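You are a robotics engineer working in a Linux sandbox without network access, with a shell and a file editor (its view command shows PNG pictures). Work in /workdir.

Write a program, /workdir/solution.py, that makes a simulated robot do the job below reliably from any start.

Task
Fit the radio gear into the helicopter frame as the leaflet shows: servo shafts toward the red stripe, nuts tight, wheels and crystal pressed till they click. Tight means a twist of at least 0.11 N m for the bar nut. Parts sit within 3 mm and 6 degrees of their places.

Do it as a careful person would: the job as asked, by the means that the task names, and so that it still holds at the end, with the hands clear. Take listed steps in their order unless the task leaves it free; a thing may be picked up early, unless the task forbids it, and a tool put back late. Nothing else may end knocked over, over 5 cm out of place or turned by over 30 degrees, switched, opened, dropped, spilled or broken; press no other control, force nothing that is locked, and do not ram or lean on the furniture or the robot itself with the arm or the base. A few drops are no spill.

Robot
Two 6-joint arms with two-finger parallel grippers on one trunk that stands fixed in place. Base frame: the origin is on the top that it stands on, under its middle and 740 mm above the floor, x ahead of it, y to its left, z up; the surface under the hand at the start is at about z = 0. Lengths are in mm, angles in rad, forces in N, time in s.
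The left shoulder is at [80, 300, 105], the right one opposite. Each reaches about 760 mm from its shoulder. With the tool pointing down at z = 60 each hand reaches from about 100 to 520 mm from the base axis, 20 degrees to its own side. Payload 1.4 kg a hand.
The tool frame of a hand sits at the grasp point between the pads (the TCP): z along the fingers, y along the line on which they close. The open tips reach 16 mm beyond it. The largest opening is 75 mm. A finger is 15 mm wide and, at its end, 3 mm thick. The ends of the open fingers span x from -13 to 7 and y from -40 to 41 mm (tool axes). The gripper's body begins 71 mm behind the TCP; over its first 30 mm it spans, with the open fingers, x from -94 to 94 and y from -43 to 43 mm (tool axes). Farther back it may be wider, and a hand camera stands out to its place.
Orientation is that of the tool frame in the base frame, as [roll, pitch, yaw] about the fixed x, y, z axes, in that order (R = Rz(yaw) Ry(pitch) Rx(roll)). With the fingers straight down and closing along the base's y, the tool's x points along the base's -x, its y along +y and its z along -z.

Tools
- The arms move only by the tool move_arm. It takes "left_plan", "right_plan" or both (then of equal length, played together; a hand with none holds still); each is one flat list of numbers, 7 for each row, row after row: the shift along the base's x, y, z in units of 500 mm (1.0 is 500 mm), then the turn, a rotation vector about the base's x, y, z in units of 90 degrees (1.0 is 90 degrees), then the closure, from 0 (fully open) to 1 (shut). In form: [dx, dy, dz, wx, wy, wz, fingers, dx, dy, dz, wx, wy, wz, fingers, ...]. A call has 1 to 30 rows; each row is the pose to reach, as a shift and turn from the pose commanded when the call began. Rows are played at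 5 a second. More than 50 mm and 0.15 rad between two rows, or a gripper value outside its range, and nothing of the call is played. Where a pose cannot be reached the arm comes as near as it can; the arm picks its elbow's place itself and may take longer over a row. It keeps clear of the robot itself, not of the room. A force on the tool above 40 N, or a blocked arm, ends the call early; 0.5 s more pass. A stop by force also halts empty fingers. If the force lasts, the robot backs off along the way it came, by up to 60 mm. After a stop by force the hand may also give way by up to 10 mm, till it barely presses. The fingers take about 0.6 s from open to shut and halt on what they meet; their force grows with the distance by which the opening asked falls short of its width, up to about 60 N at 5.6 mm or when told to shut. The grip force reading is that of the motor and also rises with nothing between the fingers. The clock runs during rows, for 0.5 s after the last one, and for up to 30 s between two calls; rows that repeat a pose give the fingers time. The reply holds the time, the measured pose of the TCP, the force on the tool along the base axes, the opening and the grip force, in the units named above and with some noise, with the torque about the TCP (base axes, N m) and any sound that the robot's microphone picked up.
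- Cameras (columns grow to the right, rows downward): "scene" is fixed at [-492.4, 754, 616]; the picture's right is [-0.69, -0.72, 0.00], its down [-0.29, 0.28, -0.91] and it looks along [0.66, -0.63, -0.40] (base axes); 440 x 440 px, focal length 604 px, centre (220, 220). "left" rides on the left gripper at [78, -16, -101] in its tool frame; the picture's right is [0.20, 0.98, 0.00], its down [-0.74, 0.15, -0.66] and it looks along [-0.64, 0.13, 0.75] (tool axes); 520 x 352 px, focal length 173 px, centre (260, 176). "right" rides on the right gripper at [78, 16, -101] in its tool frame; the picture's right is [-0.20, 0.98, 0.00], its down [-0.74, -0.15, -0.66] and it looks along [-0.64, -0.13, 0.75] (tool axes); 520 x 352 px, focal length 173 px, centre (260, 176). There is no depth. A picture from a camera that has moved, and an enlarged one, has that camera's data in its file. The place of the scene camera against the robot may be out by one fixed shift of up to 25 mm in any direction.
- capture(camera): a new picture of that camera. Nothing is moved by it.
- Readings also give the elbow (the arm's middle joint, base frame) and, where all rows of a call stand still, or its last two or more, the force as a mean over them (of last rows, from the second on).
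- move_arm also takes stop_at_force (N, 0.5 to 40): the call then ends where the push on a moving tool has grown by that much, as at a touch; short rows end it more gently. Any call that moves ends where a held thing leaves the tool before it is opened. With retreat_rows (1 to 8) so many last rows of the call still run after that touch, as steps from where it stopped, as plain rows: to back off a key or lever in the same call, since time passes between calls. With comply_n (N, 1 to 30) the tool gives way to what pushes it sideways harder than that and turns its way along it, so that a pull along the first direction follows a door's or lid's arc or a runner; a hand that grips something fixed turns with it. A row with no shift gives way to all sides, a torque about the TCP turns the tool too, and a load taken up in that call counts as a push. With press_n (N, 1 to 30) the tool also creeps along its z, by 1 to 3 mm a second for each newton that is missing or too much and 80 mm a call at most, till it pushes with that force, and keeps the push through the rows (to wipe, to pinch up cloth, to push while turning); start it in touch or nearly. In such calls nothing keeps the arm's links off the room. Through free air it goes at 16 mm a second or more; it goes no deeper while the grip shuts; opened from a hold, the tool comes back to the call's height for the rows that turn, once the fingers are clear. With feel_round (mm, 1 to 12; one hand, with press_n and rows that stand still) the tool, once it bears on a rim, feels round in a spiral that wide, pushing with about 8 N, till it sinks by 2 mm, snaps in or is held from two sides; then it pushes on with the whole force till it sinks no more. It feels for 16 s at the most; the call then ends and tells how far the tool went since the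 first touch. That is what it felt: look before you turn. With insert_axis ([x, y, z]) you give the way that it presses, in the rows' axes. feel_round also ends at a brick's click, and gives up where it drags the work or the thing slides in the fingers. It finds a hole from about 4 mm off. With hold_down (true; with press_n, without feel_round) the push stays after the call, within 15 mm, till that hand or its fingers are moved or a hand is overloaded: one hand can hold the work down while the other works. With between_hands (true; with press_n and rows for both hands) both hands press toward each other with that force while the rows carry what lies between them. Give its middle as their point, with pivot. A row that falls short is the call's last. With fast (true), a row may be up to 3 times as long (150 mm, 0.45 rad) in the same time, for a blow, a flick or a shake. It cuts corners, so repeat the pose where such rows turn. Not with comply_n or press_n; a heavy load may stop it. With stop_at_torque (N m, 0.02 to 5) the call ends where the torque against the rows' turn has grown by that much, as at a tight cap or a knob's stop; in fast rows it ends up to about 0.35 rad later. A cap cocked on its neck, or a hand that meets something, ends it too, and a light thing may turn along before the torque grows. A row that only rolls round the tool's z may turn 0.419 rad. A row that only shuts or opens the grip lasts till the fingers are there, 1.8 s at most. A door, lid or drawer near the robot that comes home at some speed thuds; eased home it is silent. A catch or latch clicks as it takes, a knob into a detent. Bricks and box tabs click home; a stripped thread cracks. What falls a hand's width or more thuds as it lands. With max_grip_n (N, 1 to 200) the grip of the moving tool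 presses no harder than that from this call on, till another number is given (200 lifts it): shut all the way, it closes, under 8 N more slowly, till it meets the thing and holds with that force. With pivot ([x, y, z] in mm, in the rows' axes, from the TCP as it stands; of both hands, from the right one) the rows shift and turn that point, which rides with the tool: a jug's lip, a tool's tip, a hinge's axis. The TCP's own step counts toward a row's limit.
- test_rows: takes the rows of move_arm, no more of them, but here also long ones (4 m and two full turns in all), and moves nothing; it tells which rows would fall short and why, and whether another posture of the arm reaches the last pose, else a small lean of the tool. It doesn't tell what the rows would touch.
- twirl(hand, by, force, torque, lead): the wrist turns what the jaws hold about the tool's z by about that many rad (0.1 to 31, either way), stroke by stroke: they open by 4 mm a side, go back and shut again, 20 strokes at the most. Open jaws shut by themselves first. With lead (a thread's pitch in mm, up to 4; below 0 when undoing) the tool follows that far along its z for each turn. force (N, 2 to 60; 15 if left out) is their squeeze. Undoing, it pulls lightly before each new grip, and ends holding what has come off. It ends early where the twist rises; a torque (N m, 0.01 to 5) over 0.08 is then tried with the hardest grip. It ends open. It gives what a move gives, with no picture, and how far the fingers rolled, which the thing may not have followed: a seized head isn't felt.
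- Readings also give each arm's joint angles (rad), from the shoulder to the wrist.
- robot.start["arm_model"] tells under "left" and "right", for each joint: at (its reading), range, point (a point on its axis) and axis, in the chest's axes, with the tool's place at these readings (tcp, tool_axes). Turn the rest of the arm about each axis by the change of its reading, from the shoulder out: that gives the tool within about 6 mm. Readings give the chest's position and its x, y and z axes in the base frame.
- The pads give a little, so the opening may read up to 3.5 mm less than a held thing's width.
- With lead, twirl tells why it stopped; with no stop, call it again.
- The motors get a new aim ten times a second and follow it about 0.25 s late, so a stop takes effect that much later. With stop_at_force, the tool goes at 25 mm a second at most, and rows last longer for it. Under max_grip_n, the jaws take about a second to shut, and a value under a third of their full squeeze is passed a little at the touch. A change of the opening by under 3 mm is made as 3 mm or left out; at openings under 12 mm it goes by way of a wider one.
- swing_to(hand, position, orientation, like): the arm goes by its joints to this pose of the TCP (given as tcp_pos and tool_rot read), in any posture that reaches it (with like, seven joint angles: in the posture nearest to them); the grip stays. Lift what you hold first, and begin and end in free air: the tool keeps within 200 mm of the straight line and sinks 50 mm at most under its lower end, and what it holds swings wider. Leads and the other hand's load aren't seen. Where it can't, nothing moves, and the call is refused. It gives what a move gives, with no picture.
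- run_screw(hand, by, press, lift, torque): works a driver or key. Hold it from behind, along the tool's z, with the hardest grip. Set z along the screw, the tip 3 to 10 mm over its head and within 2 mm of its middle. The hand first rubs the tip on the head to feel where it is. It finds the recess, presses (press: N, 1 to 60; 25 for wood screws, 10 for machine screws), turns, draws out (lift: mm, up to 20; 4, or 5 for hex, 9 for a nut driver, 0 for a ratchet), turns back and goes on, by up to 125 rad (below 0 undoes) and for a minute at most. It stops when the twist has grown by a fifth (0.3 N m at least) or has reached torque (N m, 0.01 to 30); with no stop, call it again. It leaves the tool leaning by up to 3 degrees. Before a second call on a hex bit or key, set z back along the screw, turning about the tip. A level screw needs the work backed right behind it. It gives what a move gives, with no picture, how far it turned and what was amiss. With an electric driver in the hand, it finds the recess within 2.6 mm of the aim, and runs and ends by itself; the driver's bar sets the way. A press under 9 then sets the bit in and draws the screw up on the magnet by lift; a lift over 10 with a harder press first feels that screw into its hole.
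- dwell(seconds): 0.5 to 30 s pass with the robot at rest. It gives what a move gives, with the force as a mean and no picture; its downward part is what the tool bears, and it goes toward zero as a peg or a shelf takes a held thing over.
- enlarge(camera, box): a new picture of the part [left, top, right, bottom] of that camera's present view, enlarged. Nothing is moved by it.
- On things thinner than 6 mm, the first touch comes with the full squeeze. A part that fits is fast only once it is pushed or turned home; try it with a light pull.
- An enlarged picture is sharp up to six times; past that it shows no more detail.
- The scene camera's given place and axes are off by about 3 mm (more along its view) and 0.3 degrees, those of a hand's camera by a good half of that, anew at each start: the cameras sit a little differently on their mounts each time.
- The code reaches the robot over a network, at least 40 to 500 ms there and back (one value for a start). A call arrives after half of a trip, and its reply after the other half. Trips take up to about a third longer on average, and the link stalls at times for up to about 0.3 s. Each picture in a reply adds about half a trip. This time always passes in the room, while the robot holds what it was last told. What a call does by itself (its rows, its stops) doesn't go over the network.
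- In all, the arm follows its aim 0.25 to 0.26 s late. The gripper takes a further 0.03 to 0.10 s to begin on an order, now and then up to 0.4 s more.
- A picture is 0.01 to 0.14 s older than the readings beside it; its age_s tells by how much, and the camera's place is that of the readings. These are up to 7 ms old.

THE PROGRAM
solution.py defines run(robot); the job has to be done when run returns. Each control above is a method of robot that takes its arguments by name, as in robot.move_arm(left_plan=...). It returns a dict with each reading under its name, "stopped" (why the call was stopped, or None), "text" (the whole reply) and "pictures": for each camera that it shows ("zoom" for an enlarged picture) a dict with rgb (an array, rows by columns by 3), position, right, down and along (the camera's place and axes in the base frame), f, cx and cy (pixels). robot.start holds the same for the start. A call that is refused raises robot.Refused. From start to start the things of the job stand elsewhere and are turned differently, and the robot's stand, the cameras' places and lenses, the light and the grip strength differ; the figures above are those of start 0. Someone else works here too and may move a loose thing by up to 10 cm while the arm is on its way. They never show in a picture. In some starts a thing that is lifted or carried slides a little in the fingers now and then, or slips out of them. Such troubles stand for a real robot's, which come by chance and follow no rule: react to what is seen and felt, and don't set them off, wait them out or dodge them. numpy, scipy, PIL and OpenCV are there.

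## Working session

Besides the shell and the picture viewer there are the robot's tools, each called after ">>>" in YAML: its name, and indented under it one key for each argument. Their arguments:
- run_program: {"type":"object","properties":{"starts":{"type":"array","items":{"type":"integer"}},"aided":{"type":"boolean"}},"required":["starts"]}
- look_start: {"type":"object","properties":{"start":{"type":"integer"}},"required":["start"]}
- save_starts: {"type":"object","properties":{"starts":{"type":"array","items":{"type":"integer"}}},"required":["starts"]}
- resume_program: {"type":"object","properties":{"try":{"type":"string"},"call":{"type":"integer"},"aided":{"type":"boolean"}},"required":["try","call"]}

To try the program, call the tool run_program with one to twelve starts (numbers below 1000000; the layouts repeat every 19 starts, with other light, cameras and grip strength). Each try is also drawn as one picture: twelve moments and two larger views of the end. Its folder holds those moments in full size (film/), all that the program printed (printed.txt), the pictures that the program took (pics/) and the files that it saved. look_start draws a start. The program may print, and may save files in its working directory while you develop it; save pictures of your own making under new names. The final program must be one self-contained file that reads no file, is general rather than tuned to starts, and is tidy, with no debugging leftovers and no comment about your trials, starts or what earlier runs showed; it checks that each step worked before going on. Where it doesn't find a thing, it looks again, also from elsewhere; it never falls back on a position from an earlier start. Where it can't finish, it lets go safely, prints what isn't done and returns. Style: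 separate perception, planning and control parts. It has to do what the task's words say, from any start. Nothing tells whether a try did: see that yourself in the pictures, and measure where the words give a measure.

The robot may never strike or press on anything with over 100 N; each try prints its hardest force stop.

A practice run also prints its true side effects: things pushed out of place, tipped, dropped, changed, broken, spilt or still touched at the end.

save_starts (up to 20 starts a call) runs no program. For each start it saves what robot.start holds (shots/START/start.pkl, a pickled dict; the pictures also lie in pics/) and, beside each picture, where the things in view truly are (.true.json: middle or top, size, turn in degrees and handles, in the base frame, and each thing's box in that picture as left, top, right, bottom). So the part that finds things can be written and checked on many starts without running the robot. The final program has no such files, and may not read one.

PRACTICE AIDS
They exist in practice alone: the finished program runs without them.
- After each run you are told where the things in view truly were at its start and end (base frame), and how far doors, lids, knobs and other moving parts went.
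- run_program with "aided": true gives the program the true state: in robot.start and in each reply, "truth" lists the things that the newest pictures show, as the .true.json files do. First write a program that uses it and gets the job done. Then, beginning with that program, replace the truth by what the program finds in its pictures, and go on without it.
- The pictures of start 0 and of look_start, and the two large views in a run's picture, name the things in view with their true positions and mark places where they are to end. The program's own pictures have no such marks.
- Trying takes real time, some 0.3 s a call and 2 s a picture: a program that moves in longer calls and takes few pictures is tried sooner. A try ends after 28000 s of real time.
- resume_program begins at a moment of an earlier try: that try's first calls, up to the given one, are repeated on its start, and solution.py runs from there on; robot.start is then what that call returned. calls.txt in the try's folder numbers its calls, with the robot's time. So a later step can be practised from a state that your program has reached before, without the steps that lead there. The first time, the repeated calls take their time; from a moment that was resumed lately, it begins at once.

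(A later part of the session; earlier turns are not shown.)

```bash
cd /workdir && cat src/c_zparts.py src/g_scene.py src/h_plan.py
```

```text
@dataclass(eq=False)
class Kind:
    """A kind of part: its shape, its telling patch of colour, and which of its directions can point up."""
    name: str
    shape: Shape
    count: int
    colours: tuple
    patch: float
    rests: list
    symmetry: int = 1
    clicks: bool = False

    @property
    def twins(self):
        """The turns of the part that make no difference."""
        return pose(rotation=turn(np.arange(self.symmetry)[:, None] * 2 * np.pi / self.symmetry * Z))

    def nearest(self, frame, like):
        """Of the poses that are as good as this one, the one that is turned most like another."""
        if self.symmetry > 2:
            return pose(frame[:3, 3], swing(like[:3, 2], frame[:3, 2] + 1e-6 * like[:3, 0]) @ like[:3, :3])
        poses = frame @ self.twins
        return poses[norm(step_between(poses, like)[:, 3:]).argmin()]

    def difference(self, a, b):
        """How far (mm) the part's surface moves between two poses."""
        middle = pose(self.shape.middle)
        step = step_between(self.nearest(a, b) @ middle, b @ middle)
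        return norm(step[:3]) + norm(step[3:]) * self.shape.radius


BOX_RESTS = [Z, Y, -Y, X, -X, -Z]
KINDS = {kind.name: kind for kind in (
    Kind("bar", BAR, 2, ("blue",), 18, [Z, X], 2),
    Kind("receiver", RECEIVER, 1, ("red",), 36, BOX_RESTS),
    Kind("battery", BATTERY, 1, ("green",), 38, BOX_RESTS, 2),
    Kind("servo", SERVO, 4, ("black",), 34, [Z, Y, -Y]),
    Kind("gyro", GYRO, 1, ("silver", "black"), 38, BOX_RESTS, 2),
    Kind("wheel", WHEEL, 4, ("white",), 20, [Z, -Z, unit(X + 1.55 * Z)], 24, clicks=True),
    Kind("nut", NUT, 2, ("brass",), 18, [Z, X], 24),
    Kind("crystal", CRYSTAL, 1, ("orange",), 11, [unit(X + 0.04 * Z), Z, Y, -Z], 2, clicks=True))}


def tolerance(across, up, tilt, yaw):
    return np.array([across, across, up, tilt * DEG, tilt * DEG, yaw * DEG])


@dataclass(eq=False)
class Seat:
    """A part's place: how far it slides in, how well it must be lined up, and how far it first stands proud."""
    kind: Kind
    pose: np.ndarray
    depth: float
    allowed: np.ndarray
    proud: float = 0.0

    def holds(self, frame, proud=0.0):
        """Whether a part at this pose is in the seat, or at most so much above it."""
        step = step_between(self.kind.nearest(self.pose, frame), frame)
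        return norm(step[:2]) < 2.2 and -2 < step[2] < 1.5 + proud and norm(step[3:]) < (9 if proud else 5) * DEG


# In the leaflet's order.  The crystal's place is in the receiver.
CRYSTAL_SOCKET = pose(17.4 * Z)
THREAD_PITCH = 0.8
SEATS = [
    *(Seat(KINDS["servo"], pose((x, y, 26)), 26, tolerance(0.35, 1.2, 1, 0.6)) for x, y in SLOTS),
    *(Seat(KINDS["bar"], pose((x, y, 54.5)), 23.5, tolerance(0.5, 1.2, 1, 0.5)) for x, y in STUDS),
    *(Seat(KINDS["nut"], pose((x, y, 70.3)), 7.7, tolerance(0.6, 1.2, 3, 30), 5) for x, y in STUDS),
    *(Seat(KINDS["wheel"], pose((x + SHAFT, y, 65.5)), 4.5, tolerance(0.5, 1.2, 2, 30), 1.5) for x, y in SLOTS),
    *(Seat(KINDS[name], pose((x, y, TRAY)), RIM - TRAY, tolerance(0.4, 1.2, 1.2, 0.7))
      for name, (x, y, _, _) in POCKETS.items()),
    Seat(KINDS["crystal"], pose((*POCKETS["receiver"][:2], TRAY)) @ CRYSTAL_SOCKET, 4.6, tolerance(0.35, 1.2, 2, 2), 1.5)]


@dataclass(eq=False)
class Part(Body):
    """A part that has been seen; seat is where it has been fitted, fast whether it has clicked or is tight."""
    kind: Kind = None
    seat: Seat = None
    fast: bool = False

    @property
    def middle(self):
        return carry(self.pose, self.shape.middle)


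class Relief:
    """The height of things over the table, on a grid of one millimetre."""
    CORNER, SIZE = np.array([-560, -760]), (860, 1400)

    def __init__(self, bodies, over=None):
        self.heights = np.zeros(self.SIZE, np.float32) if over is None else over.heights.copy()
        for body in bodies:
            for solid in body.shape.solids:
                if not solid.printed:
                    self.add(solid, body.pose)

    def add(self, solid, frame):
        corners = carry(frame, solid.corners)
        if corners[:, 2].max() <= 0:
            return
        (x0, x1), (y0, y1) = [(index.min(), index.max() + 1) for index in self.cells(corners)]
        planes = solid.planes @ inverse(frame)
        grid = np.stack(np.mgrid[x0:x1, y0:y1], -1) + self.CORNER
        slope = np.where(np.abs(planes[:, 2]) < 1e-4, 1e-4, planes[:, 2])
        level = -(grid @ planes[:, :2].T + planes[:, 3]) / slope
        top, bottom = level[..., slope > 0].min(-1), level[..., slope < 0].max(-1)
        patch = self.heights[x0:x1, y0:y1]
        np.maximum(patch, np.where(top >= bottom, top, 0), out=patch)

    def cells(self, points):
        return tuple(np.clip((points[..., k] + (0.5 - self.CORNER[k])).astype(np.intp), 0, self.SIZE[k] - 1)
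                     for k in (0, 1))

    def under(self, points):
        return self.heights[self.cells(points)]

    def settle(self, shape, poses):
        """The poses, raised or lowered till the shape just touches."""
        points = carry(poses, shape.skin[0])
        return shifted(poses, (self.under(points) - points[..., 2]).max(-1)[..., None] * Z)

    def wobble(self, shape, poses):
        """How far (mm) each pose is from resting: afloat, sunk in, or beyond its support."""
        points = carry(poses, shape.skin[0])
        gaps = points[..., 2] - self.under(points)
        lowest = gaps.min(-1)
        outward = (points - points.mean(-2, keepdims=True)) @ COMPASS.T
        support = (outward - 2 * (gaps - lowest[..., None])[..., None]).max(-2).min(-1)
        return np.maximum(np.abs(lowest) - 3, 0) + np.maximum(-support - 1, 0)


class Scene:
    """What is known of the bench: the fixtures, the parts, and how high anything else may be."""
    LEVELS = np.array([5, 14, 25, 40, 55, 70, 90, 110, 130])
    PITCH = 5

    def __init__(self, robot_bodies):
        self.parts = []
        self.fixtures = [Body(shape, np.eye(4)) for shape in (FRAME, GROUND, HOLDER, LEAFLET)]
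        self.ground = Relief(self.fixtures + robot_bodies)
        cells = np.stack(np.mgrid[:Relief.SIZE[0]:self.PITCH, :Relief.SIZE[1]:self.PITCH], -1)
        self.grid = np.dstack([cells + Relief.CORNER + self.PITCH // 2, np.zeros(cells.shape[:2])])
        self.unseen = np.where(self.ground.under(self.grid) > 0, 0, self.LEVELS[-1]).astype(np.float32)

    def others(self, part=None):
        return [known for known in self.parts if known is not part]

    def bodies(self, without=None):
        return self.fixtures + self.others(without)

    def relief(self, without=None):
        return Relief(self.others(without), self.ground)

    def finder(self, views, without=None):
        return Finder(views, self.bodies(without), self.relief(without))

    def of_kind(self, kind):
        return [part for part in self.parts if part.kind is kind]

    def missing(self):
        return [kind for kind in KINDS.values() if len(self.of_kind(kind)) < kind.count]

    def carve(self, evidence):
        """Lower the height of the unknown wherever a view sees through it."""
        for level in self.LEVELS[:-1]:
            clear = evidence.explains(self.grid + level * Z) & (self.unseen > level)
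            self.unseen[clear] = level if level > self.LEVELS[0] else 0

    def clutter(self):
        """Heights of things that are neither fixtures nor parts, on the grid of a relief."""
        solid = cv2.morphologyEx(self.unseen, cv2.MORPH_OPEN, np.ones((5, 5)))
        return cv2.resize(solid, Relief.SIZE[::-1], interpolation=cv2.INTER_NEAREST)


# ======================================================================================
# Planning: room for the hand, paths and viewpoints
# ======================================================================================

@lru_cache(32)
def finger_points(opening):
    """Points over the two fingers, closest together at the tips."""
    points = []
    for z in (16, 12, 7, 1, -6, -14, -24, -35, -46, -56):
        front, rear, inner, back = (np.interp(-z, -FINGER[:, 0], FINGER[:, k]) for k in (1, 2, 3, 4))
        for share in np.linspace(0, 1, 4 if z > 0 else 6):
            x = front + 1 + share * (rear - front - 1)
            points += [(x, inner, z), (x, back + share * (inner + 3 - back), z)]
    points = np.array(points) + opening / 2 * Y
    return np.vstack([points, points * [1, -1, 1]])


BODY_POINTS = np.vstack([HAND_BODY.corners, HAND_BODY.skin[0][:150]])


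def strain(joints):
    """A cost for postures near the joints' limits or the arm's full stretch; infinite beyond."""
    room = np.minimum(joints - JOINT_LOW, JOINT_HIGH - joints)
    cost = (np.maximum(1 - room / 0.25, 0) ** 2).sum(-1)
    return np.where(room.min(-1) > 0.06, cost, np.inf)


def arm_balls(calibration, joints):
    """Centres and radii of balls that cover an arm and its hand."""
    tool, points, _ = chain(calibration.hand, joints)
    forearm = np.linspace(points[2], points[3], 4)
    hand = carry(tool, [[-44, 0, -160], [-44, 0, -75], [80, 0, -110], [0, 0, -15]])
    return carry(calibration.base, np.vstack([forearm, hand])), np.array([65, 60, 60, 55, 55, 75, 40, 45])


def room_between(balls, others):
    return (norm(balls[0][:, None] - others[0]) - balls[1][:, None] - others[1]).min()


class Space:
    """The room that a hand has among the things on the bench."""

    def __init__(self, relief, clutter, other_hand):
        self.relief, self.other_hand = relief, other_hand
        self.tight, self.roomy, self.wide = (self.grown(relief.heights, by) for by in (1, 4, 12))
        self.clutter = self.grown(clutter, 4)

    @staticmethod
    def grown(heights, by):
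        kernel = cv2.MORPH_ELLIPSE if by < 5 else cv2.MORPH_RECT
        return cv2.dilate(heights, cv2.getStructuringElement(kernel, (2 * by + 1,) * 2))

    def gaps(self, points, *maps):
        cells = self.relief.cells(points)
        return [(points[..., 2] - heights[cells]).min(-1) for heights in maps]

    def headroom(self, tools, opening, load=()):
        """How far (mm) the hand and its load are above everything, with a wide berth."""
        points = carry(tools, np.vstack([BODY_POINTS, finger_points(round(opening))[::3], *load]))
        apart = norm(points[..., :2] - self.other_hand[:2]).min(-1) > 100
        return np.where(apart, np.minimum(*self.gaps(points, self.wide, self.clutter)), -np.inf)

    def crowding(self, tools, opening):
        """A cost for working this close to things; infinite where the hand would meet one."""
        tight, roomy, soft = self.gaps(carry(tools, finger_points(round(opening))), self.tight, self.roomy, self.clutter)
        body = carry(tools, BODY_POINTS)
        near, wide, brushing = self.gaps(body, self.roomy, self.wide, self.clutter)
        cost = (np.clip(-roomy / 4, 0, 1) + np.clip(1 - wide / 12, 0, 1.5) ** 2
                + np.maximum(-np.minimum(soft, brushing), 0) / 8)
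        apart = norm(body[..., :2] - self.other_hand[:2]).min(-1) > 110
        return np.where((tight > -0.3) & (near > 3) & apart, cost, np.inf)


def plan_path(calibration, space, start, end, opening, load=(), berth=25):
    """Postures from one to another, raised at the shoulder wherever the way is not clear."""
    ends = calibration.tool(np.array([start, end]))
    count = int(max(norm(ends[1, :3, 3] - ends[0, :3, 3]) / 10, np.abs(end - start).max() / 0.06)) + 3
    path = np.linspace(start, end, count)
    shares = np.linspace(0, count - 1, count)
    first, last = np.clip(space.headroom(ends, opening, load), 14, berth)
    wanted = np.minimum(np.minimum(first + 8 * shares, last + 8 * shares[::-1]), berth) - 1
    lifts = np.arange(0, 0.9, 0.03)
    room = space.headroom(calibration.tool(path[:, None] - lifts[:, None] * SHOULDER_JOINT), opening, load)
    needed = lifts[(room >= np.minimum(wanted, room.max(1))[:, None]).argmax(1)]
    raised = (needed - 0.02 * np.abs(shares[:, None] - shares)).max(1)
    return np.vstack([start, path - raised[:, None] * SHOULDER_JOINT, end])


class Viewpoints:
    """Random reachable postures from which a hand's camera has a target above its fingers."""

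    def __init__(self, calibration, targets, distances, elevations, count=1500):
        targets = np.reshape(targets, (-1, 3))
        self.targets = targets[RANDOM.integers(len(targets), size=count)]
        azimuth, roll = RANDOM.uniform(0, 2 * np.pi, (2, count, 1))
        gaze = turn(azimuth * Z) @ turn((90 + RANDOM.uniform(*elevations, (count, 1))) * DEG * Y) @ turn(roll * Z)
        in_picture = RANDOM.uniform([-0.45, -0.65, 1], [0.45, -0.35, 1], (count, 3))
        eyes = self.targets - gaze[..., 2] * RANDOM.uniform(*distances, (count, 1))
        cameras = pose(eyes, gaze @ swing(in_picture, Z))
        tools = cameras @ inverse(calibration.mount)
        joints = calibration.joints(tools)
        good = strain(joints) < 0.5
        self.targets, self.cameras, self.tools, self.joints = (a[good] for a in (self.targets, cameras, tools, joints))
        self.eyes = self.cameras[:, :3, 3]

    def best(self, cost, space, opening, load=(), bodies=()):
        """The cheapest posture that is clear of things and has a free line of sight, or None."""
        for k in np.argsort(cost):
            if space.headroom(self.tools[k], opening, load) > 25:
                if (cast(bodies, self.eyes[k], self.targets[k] + 6 * COMPASS + 3 * Z)[0] > 0.97).mean() > 0.8:
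                    return self.joints[k]
        return None


def way_to_watch(calibration, start, space, point, other_eye, other_balls, bodies):
    """A path to where a hand's camera sees a point across the other camera's line of sight, or None."""
    choices = Viewpoints(calibration, point, (200, 400), (18, 55), 5000)
    sight = choices.eyes - point
    cost = (3 * (unit(sight) @ unit(other_eye - point)) ** 2 + norm(sight) / 200 + strain(choices.joints)
            + 6 * (unit(sight)[:, 2] - 0.62) ** 2 + np.abs(choices.joints - start).max(1) / 6)
    hidden = np.mean([cast(bodies, spot, choices.eyes)[0] < 1 for spot in point + 10 * COMPASS + 4 * Z], 0)
    cost += 6 * hidden
    apart = (norm(choices.tools[:, None, :3, 3] - other_balls[0]) - other_balls[1]).min(1) > 70
    for k in [k for k in np.argsort(cost) if apart[k] and hidden[k] < 0.5][:200]:
        if room_between(arm_balls(calibration, choices.joints[k]), other_balls) > 25 and space.headroom(choices.tools[k], FULL_OPENING) > 25:
            path = plan_path(calibration, space, start, choices.joints[k], FULL_OPENING)
            if all(room_between(arm_balls(calibration, joints), other_balls) > 25 for joints in path[::-2]):
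                return path
    return None


def in_plain_view(cameras, points):
    """Whether each camera has each point near, below it and clear of its fingers."""
    local = carry(inverse(cameras), points)
    away = norm(local)
    flat = local[..., :2] / np.maximum(local[..., 2:], 1e-3)
    steep = cameras[..., 2:3, 3] - points[:, 2] > 0.62 * away
    return steep & (away < 430) & (np.abs(flat[..., 0]) < 1.35) & (np.abs(flat[..., 1] + 0.55) < 0.38)
```

```bash
cd /workdir && cat src/h_zgrasp.py src/k_handle.py
```

```text
# ======================================================================================
# Planning: grasps and regrasps
# ======================================================================================

# Points of the pad (tool x, z) that may meet the part, with their costs: the middle, or a corner.
PINCHES = (((0, 11), 0.0), ((4, 13), 0.7), ((-4, 13), 0.7))
LEANS = np.arange(48) * 7.5 * DEG
HOVER = 32.0
REGRASP_COST = 2.5


def box_holds(shape):
    """Holds for a box: across each pair of faces, at the middle or near any edge."""
    size, holds = shape.high - shape.low, []
    for axis in np.eye(3):
        points = [shape.middle + way * (size / 2 - 6) for way in BOX_RESTS if not way @ axis]
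        holds.append((axis, size @ axis, size @ axis, [(point, 0.005 * size @ axis) for point in points]))
    return holds


# For each kind: closing axis, width there, width to be cleared, and contact points with costs.
HOLDS = {
    "servo": [(Y, 20, 20, [((0, 0, 30.5), 0), ((0, 0, 33), 0.25), ((0, 0, 22), 0.1)]),
              (X, 40, 50, [((0, 4, 11), 0.3), ((0, -4, 11), 0.3)]),
              (Z, 36, 40, [((-8, 3, 18), 0.6), ((-8, -3, 18), 0.6)])],
    "bar": [(X, 16, 16, [((0, 0, 8), 0), ((0, 0, 11), 0.2)]), (Y, 16, 16, [((0, 0, 12.5), 0.5)])],
    "nut": [(Y, 17.7, 18, [((0, 0, 6), 0), ((0, 0, 8), 0.2)])],
    "wheel": [(Y, 23, 23, [((0, 0, 6), 0), ((0, 0, 7.5), 0.3)])],
    "crystal": [(Y, 12, 12, [((0, 0, 17), 0), ((1, 0, 16.5), 0.2), ((-1, 0, 16.5), 0.2)]),
                (X, 6, 6, [((0, 0, 17), 0.1)])],
    "receiver": box_holds(RECEIVER), "gyro": box_holds(GYRO), "battery": box_holds(BATTERY)}


@dataclass(eq=False)
class Grasp:
    """The tool's pose in a part's axes, with the point of contact and the widths there."""
    tool: np.ndarray
    contact: np.ndarray
    width: float
    span: float
    cost: float

    def closed_on(self, grip):
        """A part's pose in the tool's axes once the fingers have squared and centred it."""
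        squared = swing(grip[:3, :3] @ self.tool[:3, 1], Y) @ grip[:3, :3]
        return pose(carry(grip, self.contact) * [1, 0, 1], squared) @ pose(-self.contact)


@lru_cache
def grasps_of(kind):
    grasps = []
    for axis, width, span, contacts in HOLDS[kind.name]:
        for closing in [axis] if kind.symmetry > 1 and not axis[2] else [axis, -axis]:
            down = -X if axis[2] else -Z
            axes = turn(LEANS[:, None] * closing) @ np.c_[np.cross(closing, down), closing, down]
            for (contact, cost), ((x, z), extra) in itertools.product(contacts, PINCHES[:3 if width < 25 else 1]):
                for tool in pose(contact, axes) @ pose([-x, 0, -z]):
                    if kind.shape.distances(carry(tool, finger_points(round(width) + 2))).min() > 0.2:
                        grasps.append(Grasp(tool, np.array(contact, float), width, span, cost + extra))
    return np.array(grasps)


def retreat(tool):
    """The way out of a grasp: upward, but never along the line on which the fingers close."""
    closing = tool[..., :3, 1]
    return unit(Z - closing * closing[..., 2:])


def hovering(tool, by=HOVER):
    return shifted(tool, by * retreat(tool))


@dataclass
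class Transfer:
    """One carry: the hand, its grasp, the part's pose before and after, and whether that is its seat."""
    hand: str
    grasp: Grasp
    start: np.ndarray
    end: np.ndarray
    final: bool
    cost: float


class TransferPlanner:
    """Finds the next carry that brings a part toward its seat, by way of a regrasp if need be."""
    SPOTS = [(x, y) for x in (-105, -140, -175, -207, -270) for y in range(-260, 261, 20)]

    def __init__(self, part, calibrations, spaces, shunned=()):
        self.part, self.kind, self.calibrations, self.spaces = part, part.kind, calibrations, spaces
        self.relief = spaces["right"].relief
        self.shunned = shunned

    def costs(self, hand, poses, grasps, finesse, hover=HOVER):
        """The cost of each grasp (last axis) with the part at each pose."""
        tools = poses @ np.array([grasp.tool for grasp in grasps]).reshape(-1, 4, 4)
        calibration = self.calibrations[hand]
        lean = angle_between(tools[..., :3, 2], -Z)
        slant = np.abs(tools[..., 2, 1])
        cost = np.where((lean < 62 * DEG) & (slant < 0.55), (0.1 + 0.4 * finesse) * (lean / 0.5) ** 2 + 6 * slant ** 2, np.inf)
        for by in (0, hover):
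            fine = np.isfinite(cost)
            if fine.any():
                joints = calibration.joints(hovering(tools[fine], by))
                cost[fine] += strain(joints) + finesse * np.fmax((1.35 - joints[:, 2]) / 0.4, 0) ** 2
        spans = np.array([grasp.span for grasp in grasps])
        for span in set(spans):
            fine = np.isfinite(cost) & (spans == span)
            if fine.any():
                cost[fine] += np.concatenate([self.spaces[hand].crowding(some, span + 8)
                                              for some in np.array_split(tools[fine], fine.sum() // 500 + 1)])
        return cost

    def plan(self, seat, hover, holder=None, grip=None):
        """The best carry, or None; holder is the hand that has the part in this grip already."""
        grasps = grasps_of(self.kind) if holder is None else np.append(grasps_of(self.kind), grip)
        own = np.array([grasp.cost for grasp in grasps])
        starts, seats = self.part.pose @ self.kind.twins, seat @ self.kind.twins
        if holder is None:
            pick = {hand: self.costs(hand, starts[:, None], grasps, 0.2) + own + self.dislike(hand, starts, grasps)
                    for hand in HANDS}
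        else:
            pick = {hand: np.where((grasps == grip) & (hand == holder), 0, np.inf)[None] for hand in HANDS}
        put = {hand: self.costs(hand, seats[:, None], grasps, 1.0, hover) for hand in HANDS}
        options = []
        for hand in HANDS:
            total = pick[hand].min(0) + put[hand].min(0) + own
            k = total.argmin()
            options.append(Transfer(hand, grasps[k], starts[pick[hand][:, k].argmin()],
                                    seats[put[hand][:, k].argmin()], True, total[k]))
        onward = {hand: put[hand].min(0) + 2 * own for hand in HANDS}
        bound = min(c.min() for c in pick.values()) + min(c.min() for c in onward.values()) + REGRASP_COST
        if bound < min(option.cost for option in options):
            options += self.regrasps(grasps, starts, pick, onward)
        best = min(options, key=lambda option: option.cost)
        return best if np.isfinite(best.cost) else None

    def dislike(self, hand, starts, grasps):
        """A cost for grasps like those that have failed."""
        tools = starts[:, None] @ np.array([grasp.tool for grasp in grasps])
        return sum(1.5 * (np.abs(tools - failed)[..., :3, :3].max((-1, -2)) < 0.2)
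                   for failed_hand, failed in self.shunned if failed_hand == hand)

    def free_spots(self):
        """A few places, apart from one another, with the most room round them."""
        spots = np.c_[self.SPOTS, np.zeros(len(self.SPOTS))]
        spots[:, 2] = self.relief.under(spots)
        ring = carry(pose(rotation=turn(np.arange(40)[:, None] * np.pi / 20 * Z)), X)
        radii = np.arange(2, 110, 6)
        rise = self.relief.under(spots[:, None, None] + radii[:, None, None] * ring) - spots[:, 2, None, None]
        blocked = np.where(radii < 0.8 * self.kind.shape.radius, np.abs(rise).max(2), rise.max(2)) > 1
        room = np.where(blocked.any(1), radii[blocked.argmax(1)], radii[-1]) * (spots[:, 2] <= MAT_TOP + 1)
        chosen = []
        for k in np.argsort(-room):
            if room[k] > min(self.kind.shape.radius, 40) + 8 and all(norm(spots[k] - spot) > 70 for spot in chosen):
                chosen.append(spots[k])
        return chosen[:8]

    def stations(self):
        """Poses in which the part can be set down and taken anew."""
        kind = self.kind
        rests = [Z] if self.part.pose[2, 2] > -0.3 else [Z] + [up for up in (X, Y, -Y) if up[0] or kind.symmetry < 3]
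        yaws = np.arange(0, 2 * np.pi / kind.symmetry - 0.01, np.pi / 6)
        return np.array([pose(spot, turn(yaw * Z) @ upright(up)) @ pose(-kind.shape.middle)
                         for spot in self.free_spots() for up in rests for yaw in yaws]).reshape(-1, 4, 4)

    def anywhere(self, hand, grip, opening):
        """A pose on a free spot for a part that is held anyhow, as nearly upright as it is; or None."""
        shape, grasp = self.kind.shape, Grasp(inverse(grip), None, opening, opening, 0.0)
        up = max(self.kind.rests, key=lambda rest: self.part.pose[2, :3] @ rest)
        level = swing(self.part.pose[:3, :3] @ up, Z) @ self.part.pose[:3, :3]
        poses = np.array([pose(spot, turn(yaw * Z) @ level) @ pose(-shape.middle)
                          for spot in self.free_spots() for yaw in np.arange(12) * np.pi / 6]).reshape(-1, 4, 4)
        for height in (0, 4, 10) if len(poses) else ():
            raised = shifted(self.relief.settle(shape, poses), height * Z)
            cost = self.costs(hand, raised[:, None], [grasp], 0.2)[:, 0] + raised[:, 2, 3] / 2
            if np.isfinite(cost.min()):
                return raised[cost.argmin()]
        return None

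    def regrasps(self, grasps, starts, pick, onward):
        """Carries to stations, each costed with what remains to be done from there."""
        shape, twins = self.kind.shape, self.kind.twins
        stations = self.stations()
        if not len(stations):
            return []
        stations = self.relief.settle(shape, stations)
        stations = stations[np.ptp(self.relief.under(carry(stations, shape.skin[0] * 1.1)), 1) < 1]
        remaining = 9.0 - 3 * (stations[:, 2, 2] - self.part.pose[2, 2])
        for hand in HANDS:
            best = np.argsort(onward[hand])[:12]
            again = self.costs(hand, (stations[:, None] @ twins)[:, :, None], grasps[best], 0.2) + onward[hand][best]
            remaining = np.minimum(remaining, again.min((1, 2)))
        remaining += REGRASP_COST + norm(stations[:, :3, 3] - self.part.middle) / 500
        options = []
        for hand in HANDS:
            usable = np.flatnonzero(np.isfinite(pick[hand].min(0)))
            for k in np.argsort(remaining)[:40] if len(usable) else ():
                if remaining[k] + pick[hand].min() > min([option.cost for option in options], default=np.inf) or len(options) > 16 * (1 + HANDS.index(hand)):
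                    break
                releases, tilt_cost = self.releases(stations[k] @ twins[::max(1, len(twins) // 12)], grasps[usable])
                total = self.costs(hand, releases, grasps[usable], 0.2) + tilt_cost + pick[hand].min(0)[usable]
                best = np.unravel_index(total.argmin(), total.shape)
                if np.isfinite(total[best]):
                    start = starts[pick[hand][:, usable[best[-1]]].argmin()]
                    options.append(Transfer(hand, grasps[usable[best[-1]]], start, releases[best], False, total[best] + remaining[k]))
        return options

    def releases(self, poses, grasps):
        """For each tilt, pose and grasp: the part tipped about the closing line, so little that it falls back."""
        shape = self.kind.shape
        size = np.ptp(carry(poses[0], shape.corners), 0)
        safe = 0.6 * np.arctan2(min(shape.high[:2] - shape.low[:2]), size[2])
        tilts = np.linspace(-1, 1, 5 if self.part.pose[2, 2] < 0.8 else 1) * min(safe, 0.4) * (self.part.pose[2, 2] < 0.8)
        closing = np.array([grasp.tool[:3, 1] for grasp in grasps])
        middle = pose(shape.middle)
        tipped = (poses @ middle)[:, None] @ pose(rotation=turn(tilts[:, None, None, None] * closing)) @ inverse(middle)
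        floor = carry(poses[0], shape.corners)[:, 2].min()
        lowest = (tipped[..., 2, :3] @ shape.corners.T).min(-1) + tipped[..., 2, 3]
        return shifted(tipped, (floor - lowest)[..., None] * Z), (tilts[:, None, None] / safe) ** 2


def stances(calibrations, spaces, point, pinch, opening, least_lean=0):
    """A hand, and the longest clockwise run of its poses that keep a point of the tool on a point."""
    headings = turn(np.arange(0, -720, -6)[:, None] * DEG * Z)
    options = []
    for hand, lean in itertools.product(HANDS, range(least_lean, 41, 5)):
        tools = pose(point, headings @ turn(-lean * DEG * Y) @ DOWN) @ pose(-pinch)
        fine = spaces[hand].crowding(tools, opening) < 3
        for rise in (0, 12):
            joints = calibrations[hand].joints(shifted(tools, rise * Z))
            fine &= (strain(joints) < 0.3) & (joints[:, 2] > 0.8)
        run = max(np.split(np.arange(len(fine)), np.flatnonzero(~fine)), key=len)[1:]
        options.append((min(6 * len(run), 160) - 2 * lean - 100 * (len(run) < 8), hand, tools[run[:30]]))
    return max(options, key=lambda option: option[0])[1:]


# ======================================================================================
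# The job: taking hold of parts and setting them down
# ======================================================================================

GRIP_FORCE = 30.0
ENTRY_HOVER = 16.0


def on_frame(part):
    return ((part.middle > FRAME.low + 14 * Z) & (part.middle < FRAME.high + 100 * Z)).all()


class Handler(Surveyor):
    """Takes parts in a grasp that suits their seat, watches that they stay held, and sets them in."""

    def surroundings(self, part):
        """Each hand's calibration, and its room for working on a part."""
        return ({hand: arm.calibration for hand, arm in self.arms.items()},
                {hand: self.space(arm, part) for hand, arm in self.arms.items()})

    def plan(self, part, seat, shunned):
        return TransferPlanner(part, *self.surroundings(part), shunned).plan(seat.pose, seat.depth + ENTRY_HOVER)

    def replan(self, arm, seat):
        """A carry for the part as it really sits in the fingers."""
        grasp = Grasp(inverse(arm.grip), carry(inverse(arm.grip), PAD), arm.opening, arm.opening, 0.0)
        planner = TransferPlanner(arm.held, *self.surroundings(arm.held))
        transfer = planner.plan(shifted(seat.pose, 2 * Z), seat.depth + ENTRY_HOVER, arm.hand, grasp)
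        if transfer is None:
            raise Setback("the part cannot be set down as it is held")
        transfer.end = shifted(transfer.end, -2 * Z * transfer.final)
        return transfer

    def deliver(self, part, seat, transfer):
        """Carry a part to its seat, or to where it can be taken anew."""
        arm = self.arms[transfer.hand]
        self.pick(arm, part, transfer)
        for moved in range(4):
            if part.kind.difference(arm.grip, inverse(transfer.grasp.tool)) > 4:
                transfer = self.replan(arm, seat)
            elif moved:
                break
            above = shifted(transfer.end, (seat.depth + ENTRY_HOVER if transfer.final else HOVER) * Z)
            self.travel(arm, arm.posture_for(above @ inverse(arm.grip)))
            arm.anchor()
            self.check_grip(arm)
        if transfer.final:
            self.insert(arm, seat, transfer.end)
        else:
            self.set_down(arm, transfer.end)

    def check_part(self, arm, part, views=()):
        """Look closely at a loose part from where the arm is; gives the view, or None if it is not there."""
        view = self.close_view(arm, part.middle, 1.15 * part.shape.radius + 8)
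        sighting = self.scene.finder([*views, view], part).locate(part.kind, part.middle, part.pose)
        if not (sighting and (sighting.sure or sighting.likely and part.kind.difference(sighting.pose, part.pose) < 6)):
            return None
        part.pose = part.kind.nearest(sighting.pose, part.pose)
        return view

    def pick(self, arm, part, transfer):
        grasp, space = transfer.grasp, self.space(arm, part)
        part.pose = transfer.start
        opening = min(((grasp.span + extra) for extra in (22, 15, 9)),
                      key=lambda o: space.crowding(part.pose @ grasp.tool, o) - 0.03 * o + (o > FULL_OPENING))
        self.travel(arm, arm.posture_for(hovering(part.pose @ grasp.tool)), max(opening, 50))
        arm.anchor()
        if on_frame(part):
            self.post_watcher(arm, part, carry(part.pose, grasp.contact) + 5 * Z)
        if not (self.measure(part).support > 0.6 if on_frame(part) else self.check_part(arm, part)):
            self.lose(part)
            raise Setback("the part is gone")
        tool = part.pose @ grasp.tool
        if part.kind.difference(part.pose, transfer.start) > 10 or np.isinf(space.crowding(hovering(tool, 2), grasp.span + 6)):
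            raise Setback("the part is not where it was")
        arm.set_opening(opening)
        arm.reach(hovering(tool), tolerance(3, 10, 3, 3))
        arm.reach(tool, tolerance(1.5, 1.2, 1.5, 2), tries=3)
        arm.relax(0, max_grip_n=GRIP_FORCE)
        arm.set_opening(0)
        if not -4 < arm.opening - grasp.width < 4:
            raise Setback("the fingers missed the part")
        arm.held, arm.grip = part, grasp.closed_on(inverse(arm.tool) @ part.pose)
        arm.straight(hovering(arm.tool))
        self.check_grip(arm)

    def doubt_about(self, part, arm=None):
        """The prior for measuring a part; the fingers tell more of a small part's tilt than pictures do."""
        if arm is None or part.shape.radius > 20:
            return stiffness(1.5, 0.05 if part.shape is not NUT else 0.01)
        return stiffness(1.5, [0.003, 0.02 if part.shape is not NUT else 0.004, 0.003], arm.tool)

    def check_grip(self, arm):
        """See how the held part sits in the fingers."""
        part = arm.held
        view = self.close_view(arm, carry(arm.tool @ arm.grip, part.shape.middle), part.shape.radius + 8)
        prior = stiffness([1.5, 0.3, 1.5], [0.01, 0.06 if part.shape is not NUT else 0.01, 0.01], arm.tool)
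        fit = track(part, [view], self.scene.bodies(part), prior, arm.tool)
        if arm.opening < 2 or fit.support < 0.5:
            raise Setback("the part is not properly held")
        arm.grip = part.kind.nearest(inverse(arm.tool) @ fit.pose, arm.grip)

    def post_watcher(self, arm, part, point):
        """Bring the other arm's camera to where it sees a point, for a second view of a part."""
        watcher = self.arms[other(arm.hand)]
        bodies = [*self.scene.bodies(part), Body(HAND_BODY, arm.tool), *arm.bodies()]
        path = way_to_watch(watcher.calibration, watcher.joints, self.space(watcher, part), point,
                            arm.camera[:3, 3], arm_balls(arm.calibration, arm.joints), bodies)
        if path is None:
            raise Setback("there is no place to watch from")
        watcher.follow(path, opening=FULL_OPENING)
        watcher.anchor()

    def gauged_view(self, arm, point, radius):
        """A close view in which the frame tells just where the arm is, and whether it did tell."""
        view = self.close_view(arm, point, radius)
        for slack in (1.5, 4):
            fit = fit_edges(FRAME, np.eye(4), [view], self.scene.bodies()[1:], stiffness(slack / 1.5, slack / 500), slack, pivot=point)
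            if fit.support > 0.58 + slack / 30 and fit.count > 60:
                arm.local_error += arm.posture_for(inverse(fit.pose) @ arm.tool) - arm.joints
                return view, True
        return view, False

    def measure(self, part, arms=None, prior=None):
        """Measure a part's pose on or over the frame, with both cameras unless others are named."""
        arms = arms or list(self.arms.values())
        holder = next((arm for arm in arms if arm.held is part), None)
        if holder:
            part.pose = holder.tool @ holder.grip
        views, gauged = zip(*(self.gauged_view(arm, part.pose[:3, 3], max(55, part.shape.radius + 8)) for arm in arms))
        self.misgauged = 0 if any(gauged) else self.misgauged + 1
        if self.misgauged > 1:
            raise Setback("the frame is not where it was")
        views = [self.placed(view, arm) for arm, view in zip(arms, views)]
        prior = self.doubt_about(part, holder) if prior is None else prior
        fit = track(part, views, self.scene.bodies(part), prior, holder and holder.tool)
        part.pose = part.kind.nearest(fit.pose, part.pose)
        if holder:
            holder.grip = inverse(holder.tool) @ part.pose
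        return fit

    def align(self, arm, entry, allowed, gap=4.0):
        """Bring the held part over a pose, so that a stroke of the shoulder takes it there; gives that stroke."""
        for attempt in range(16):
            if self.measure(arm.held).support < 0.45:
                raise Setback("the part is out of sight")
            goal, point = entry @ inverse(arm.grip), arm.grip[:3, 3]
            height = -arm.miss(goal, point)[2]
            there = arm.calibration.tool(arm.joints + arm.shoulder_turn(height))
            miss = step_between(there @ pose(point), goal @ pose(point))
            fine = np.abs(miss) < allowed * max(1, attempt / 7)
            if fine.all() and height < 2 * gap:
                return height
            if fine[2:].all() and norm(miss[:2]) < 1.5 and 0.8 < height < 2 * gap:
                arm.creep(miss[:3], point)
            else:
                arm.glide(arm.posture_for(goal) - arm.shoulder_turn(gap))
                arm.anchor()
        raise Setback("the part could not be lined up")

    def insert(self, arm, seat, end):
        """Line the held part up, slide it home, press it if it is to click, and let go."""
        part, entry = arm.held, shifted(end, seat.depth * Z)
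        self.post_watcher(arm, part, entry[:3, 3])
        for _ in range(4):
            height = self.align(arm, entry, seat.allowed)
            arm.clicked = False
            arm.stroke(height + 5)
            self.measure(part)
            if part.pose[2, 3] < entry[2, 3] - 1.6:
                break
            arm.stroke(-5)
            arm.anchor()
        else:
            raise Setback("the part does not go in")
        rest = part.pose[2, 3] - end[2, 3] - seat.proud
        if rest > 1:
            arm.straight(shifted(end, seat.proud * Z) @ inverse(arm.grip), 3, comply_n=30)
        if part.kind.clicks:
            arm.press(arm.grip[:3, 3])
        part.fast = arm.clicked
        self.release(arm)
        if self.measure(part).support < 0.5:
            self.lose(part)

    def set_down(self, arm, station):
        part, goal = arm.held, station @ inverse(arm.grip)
        arm.reach(shifted(goal, 5 * Z), tolerance(4, 2.5, 1.5, 5))
        arm.stroke(2 - arm.miss(goal, PAD)[2])
        arm.grip = inverse(arm.tool) @ self.scene.relief(part).settle(part.shape, arm.tool @ arm.grip)
        self.release(arm)
        arm.relax(max(arm.opening, 50))
        if not self.check_part(arm, part):
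            self.lose(part)

    def release(self, arm, extra=10):
        arm.held.pose = arm.tool @ arm.grip
        arm.held = None
        arm.relax(arm.opening + extra)
        arm.straight(hovering(arm.tool))
```

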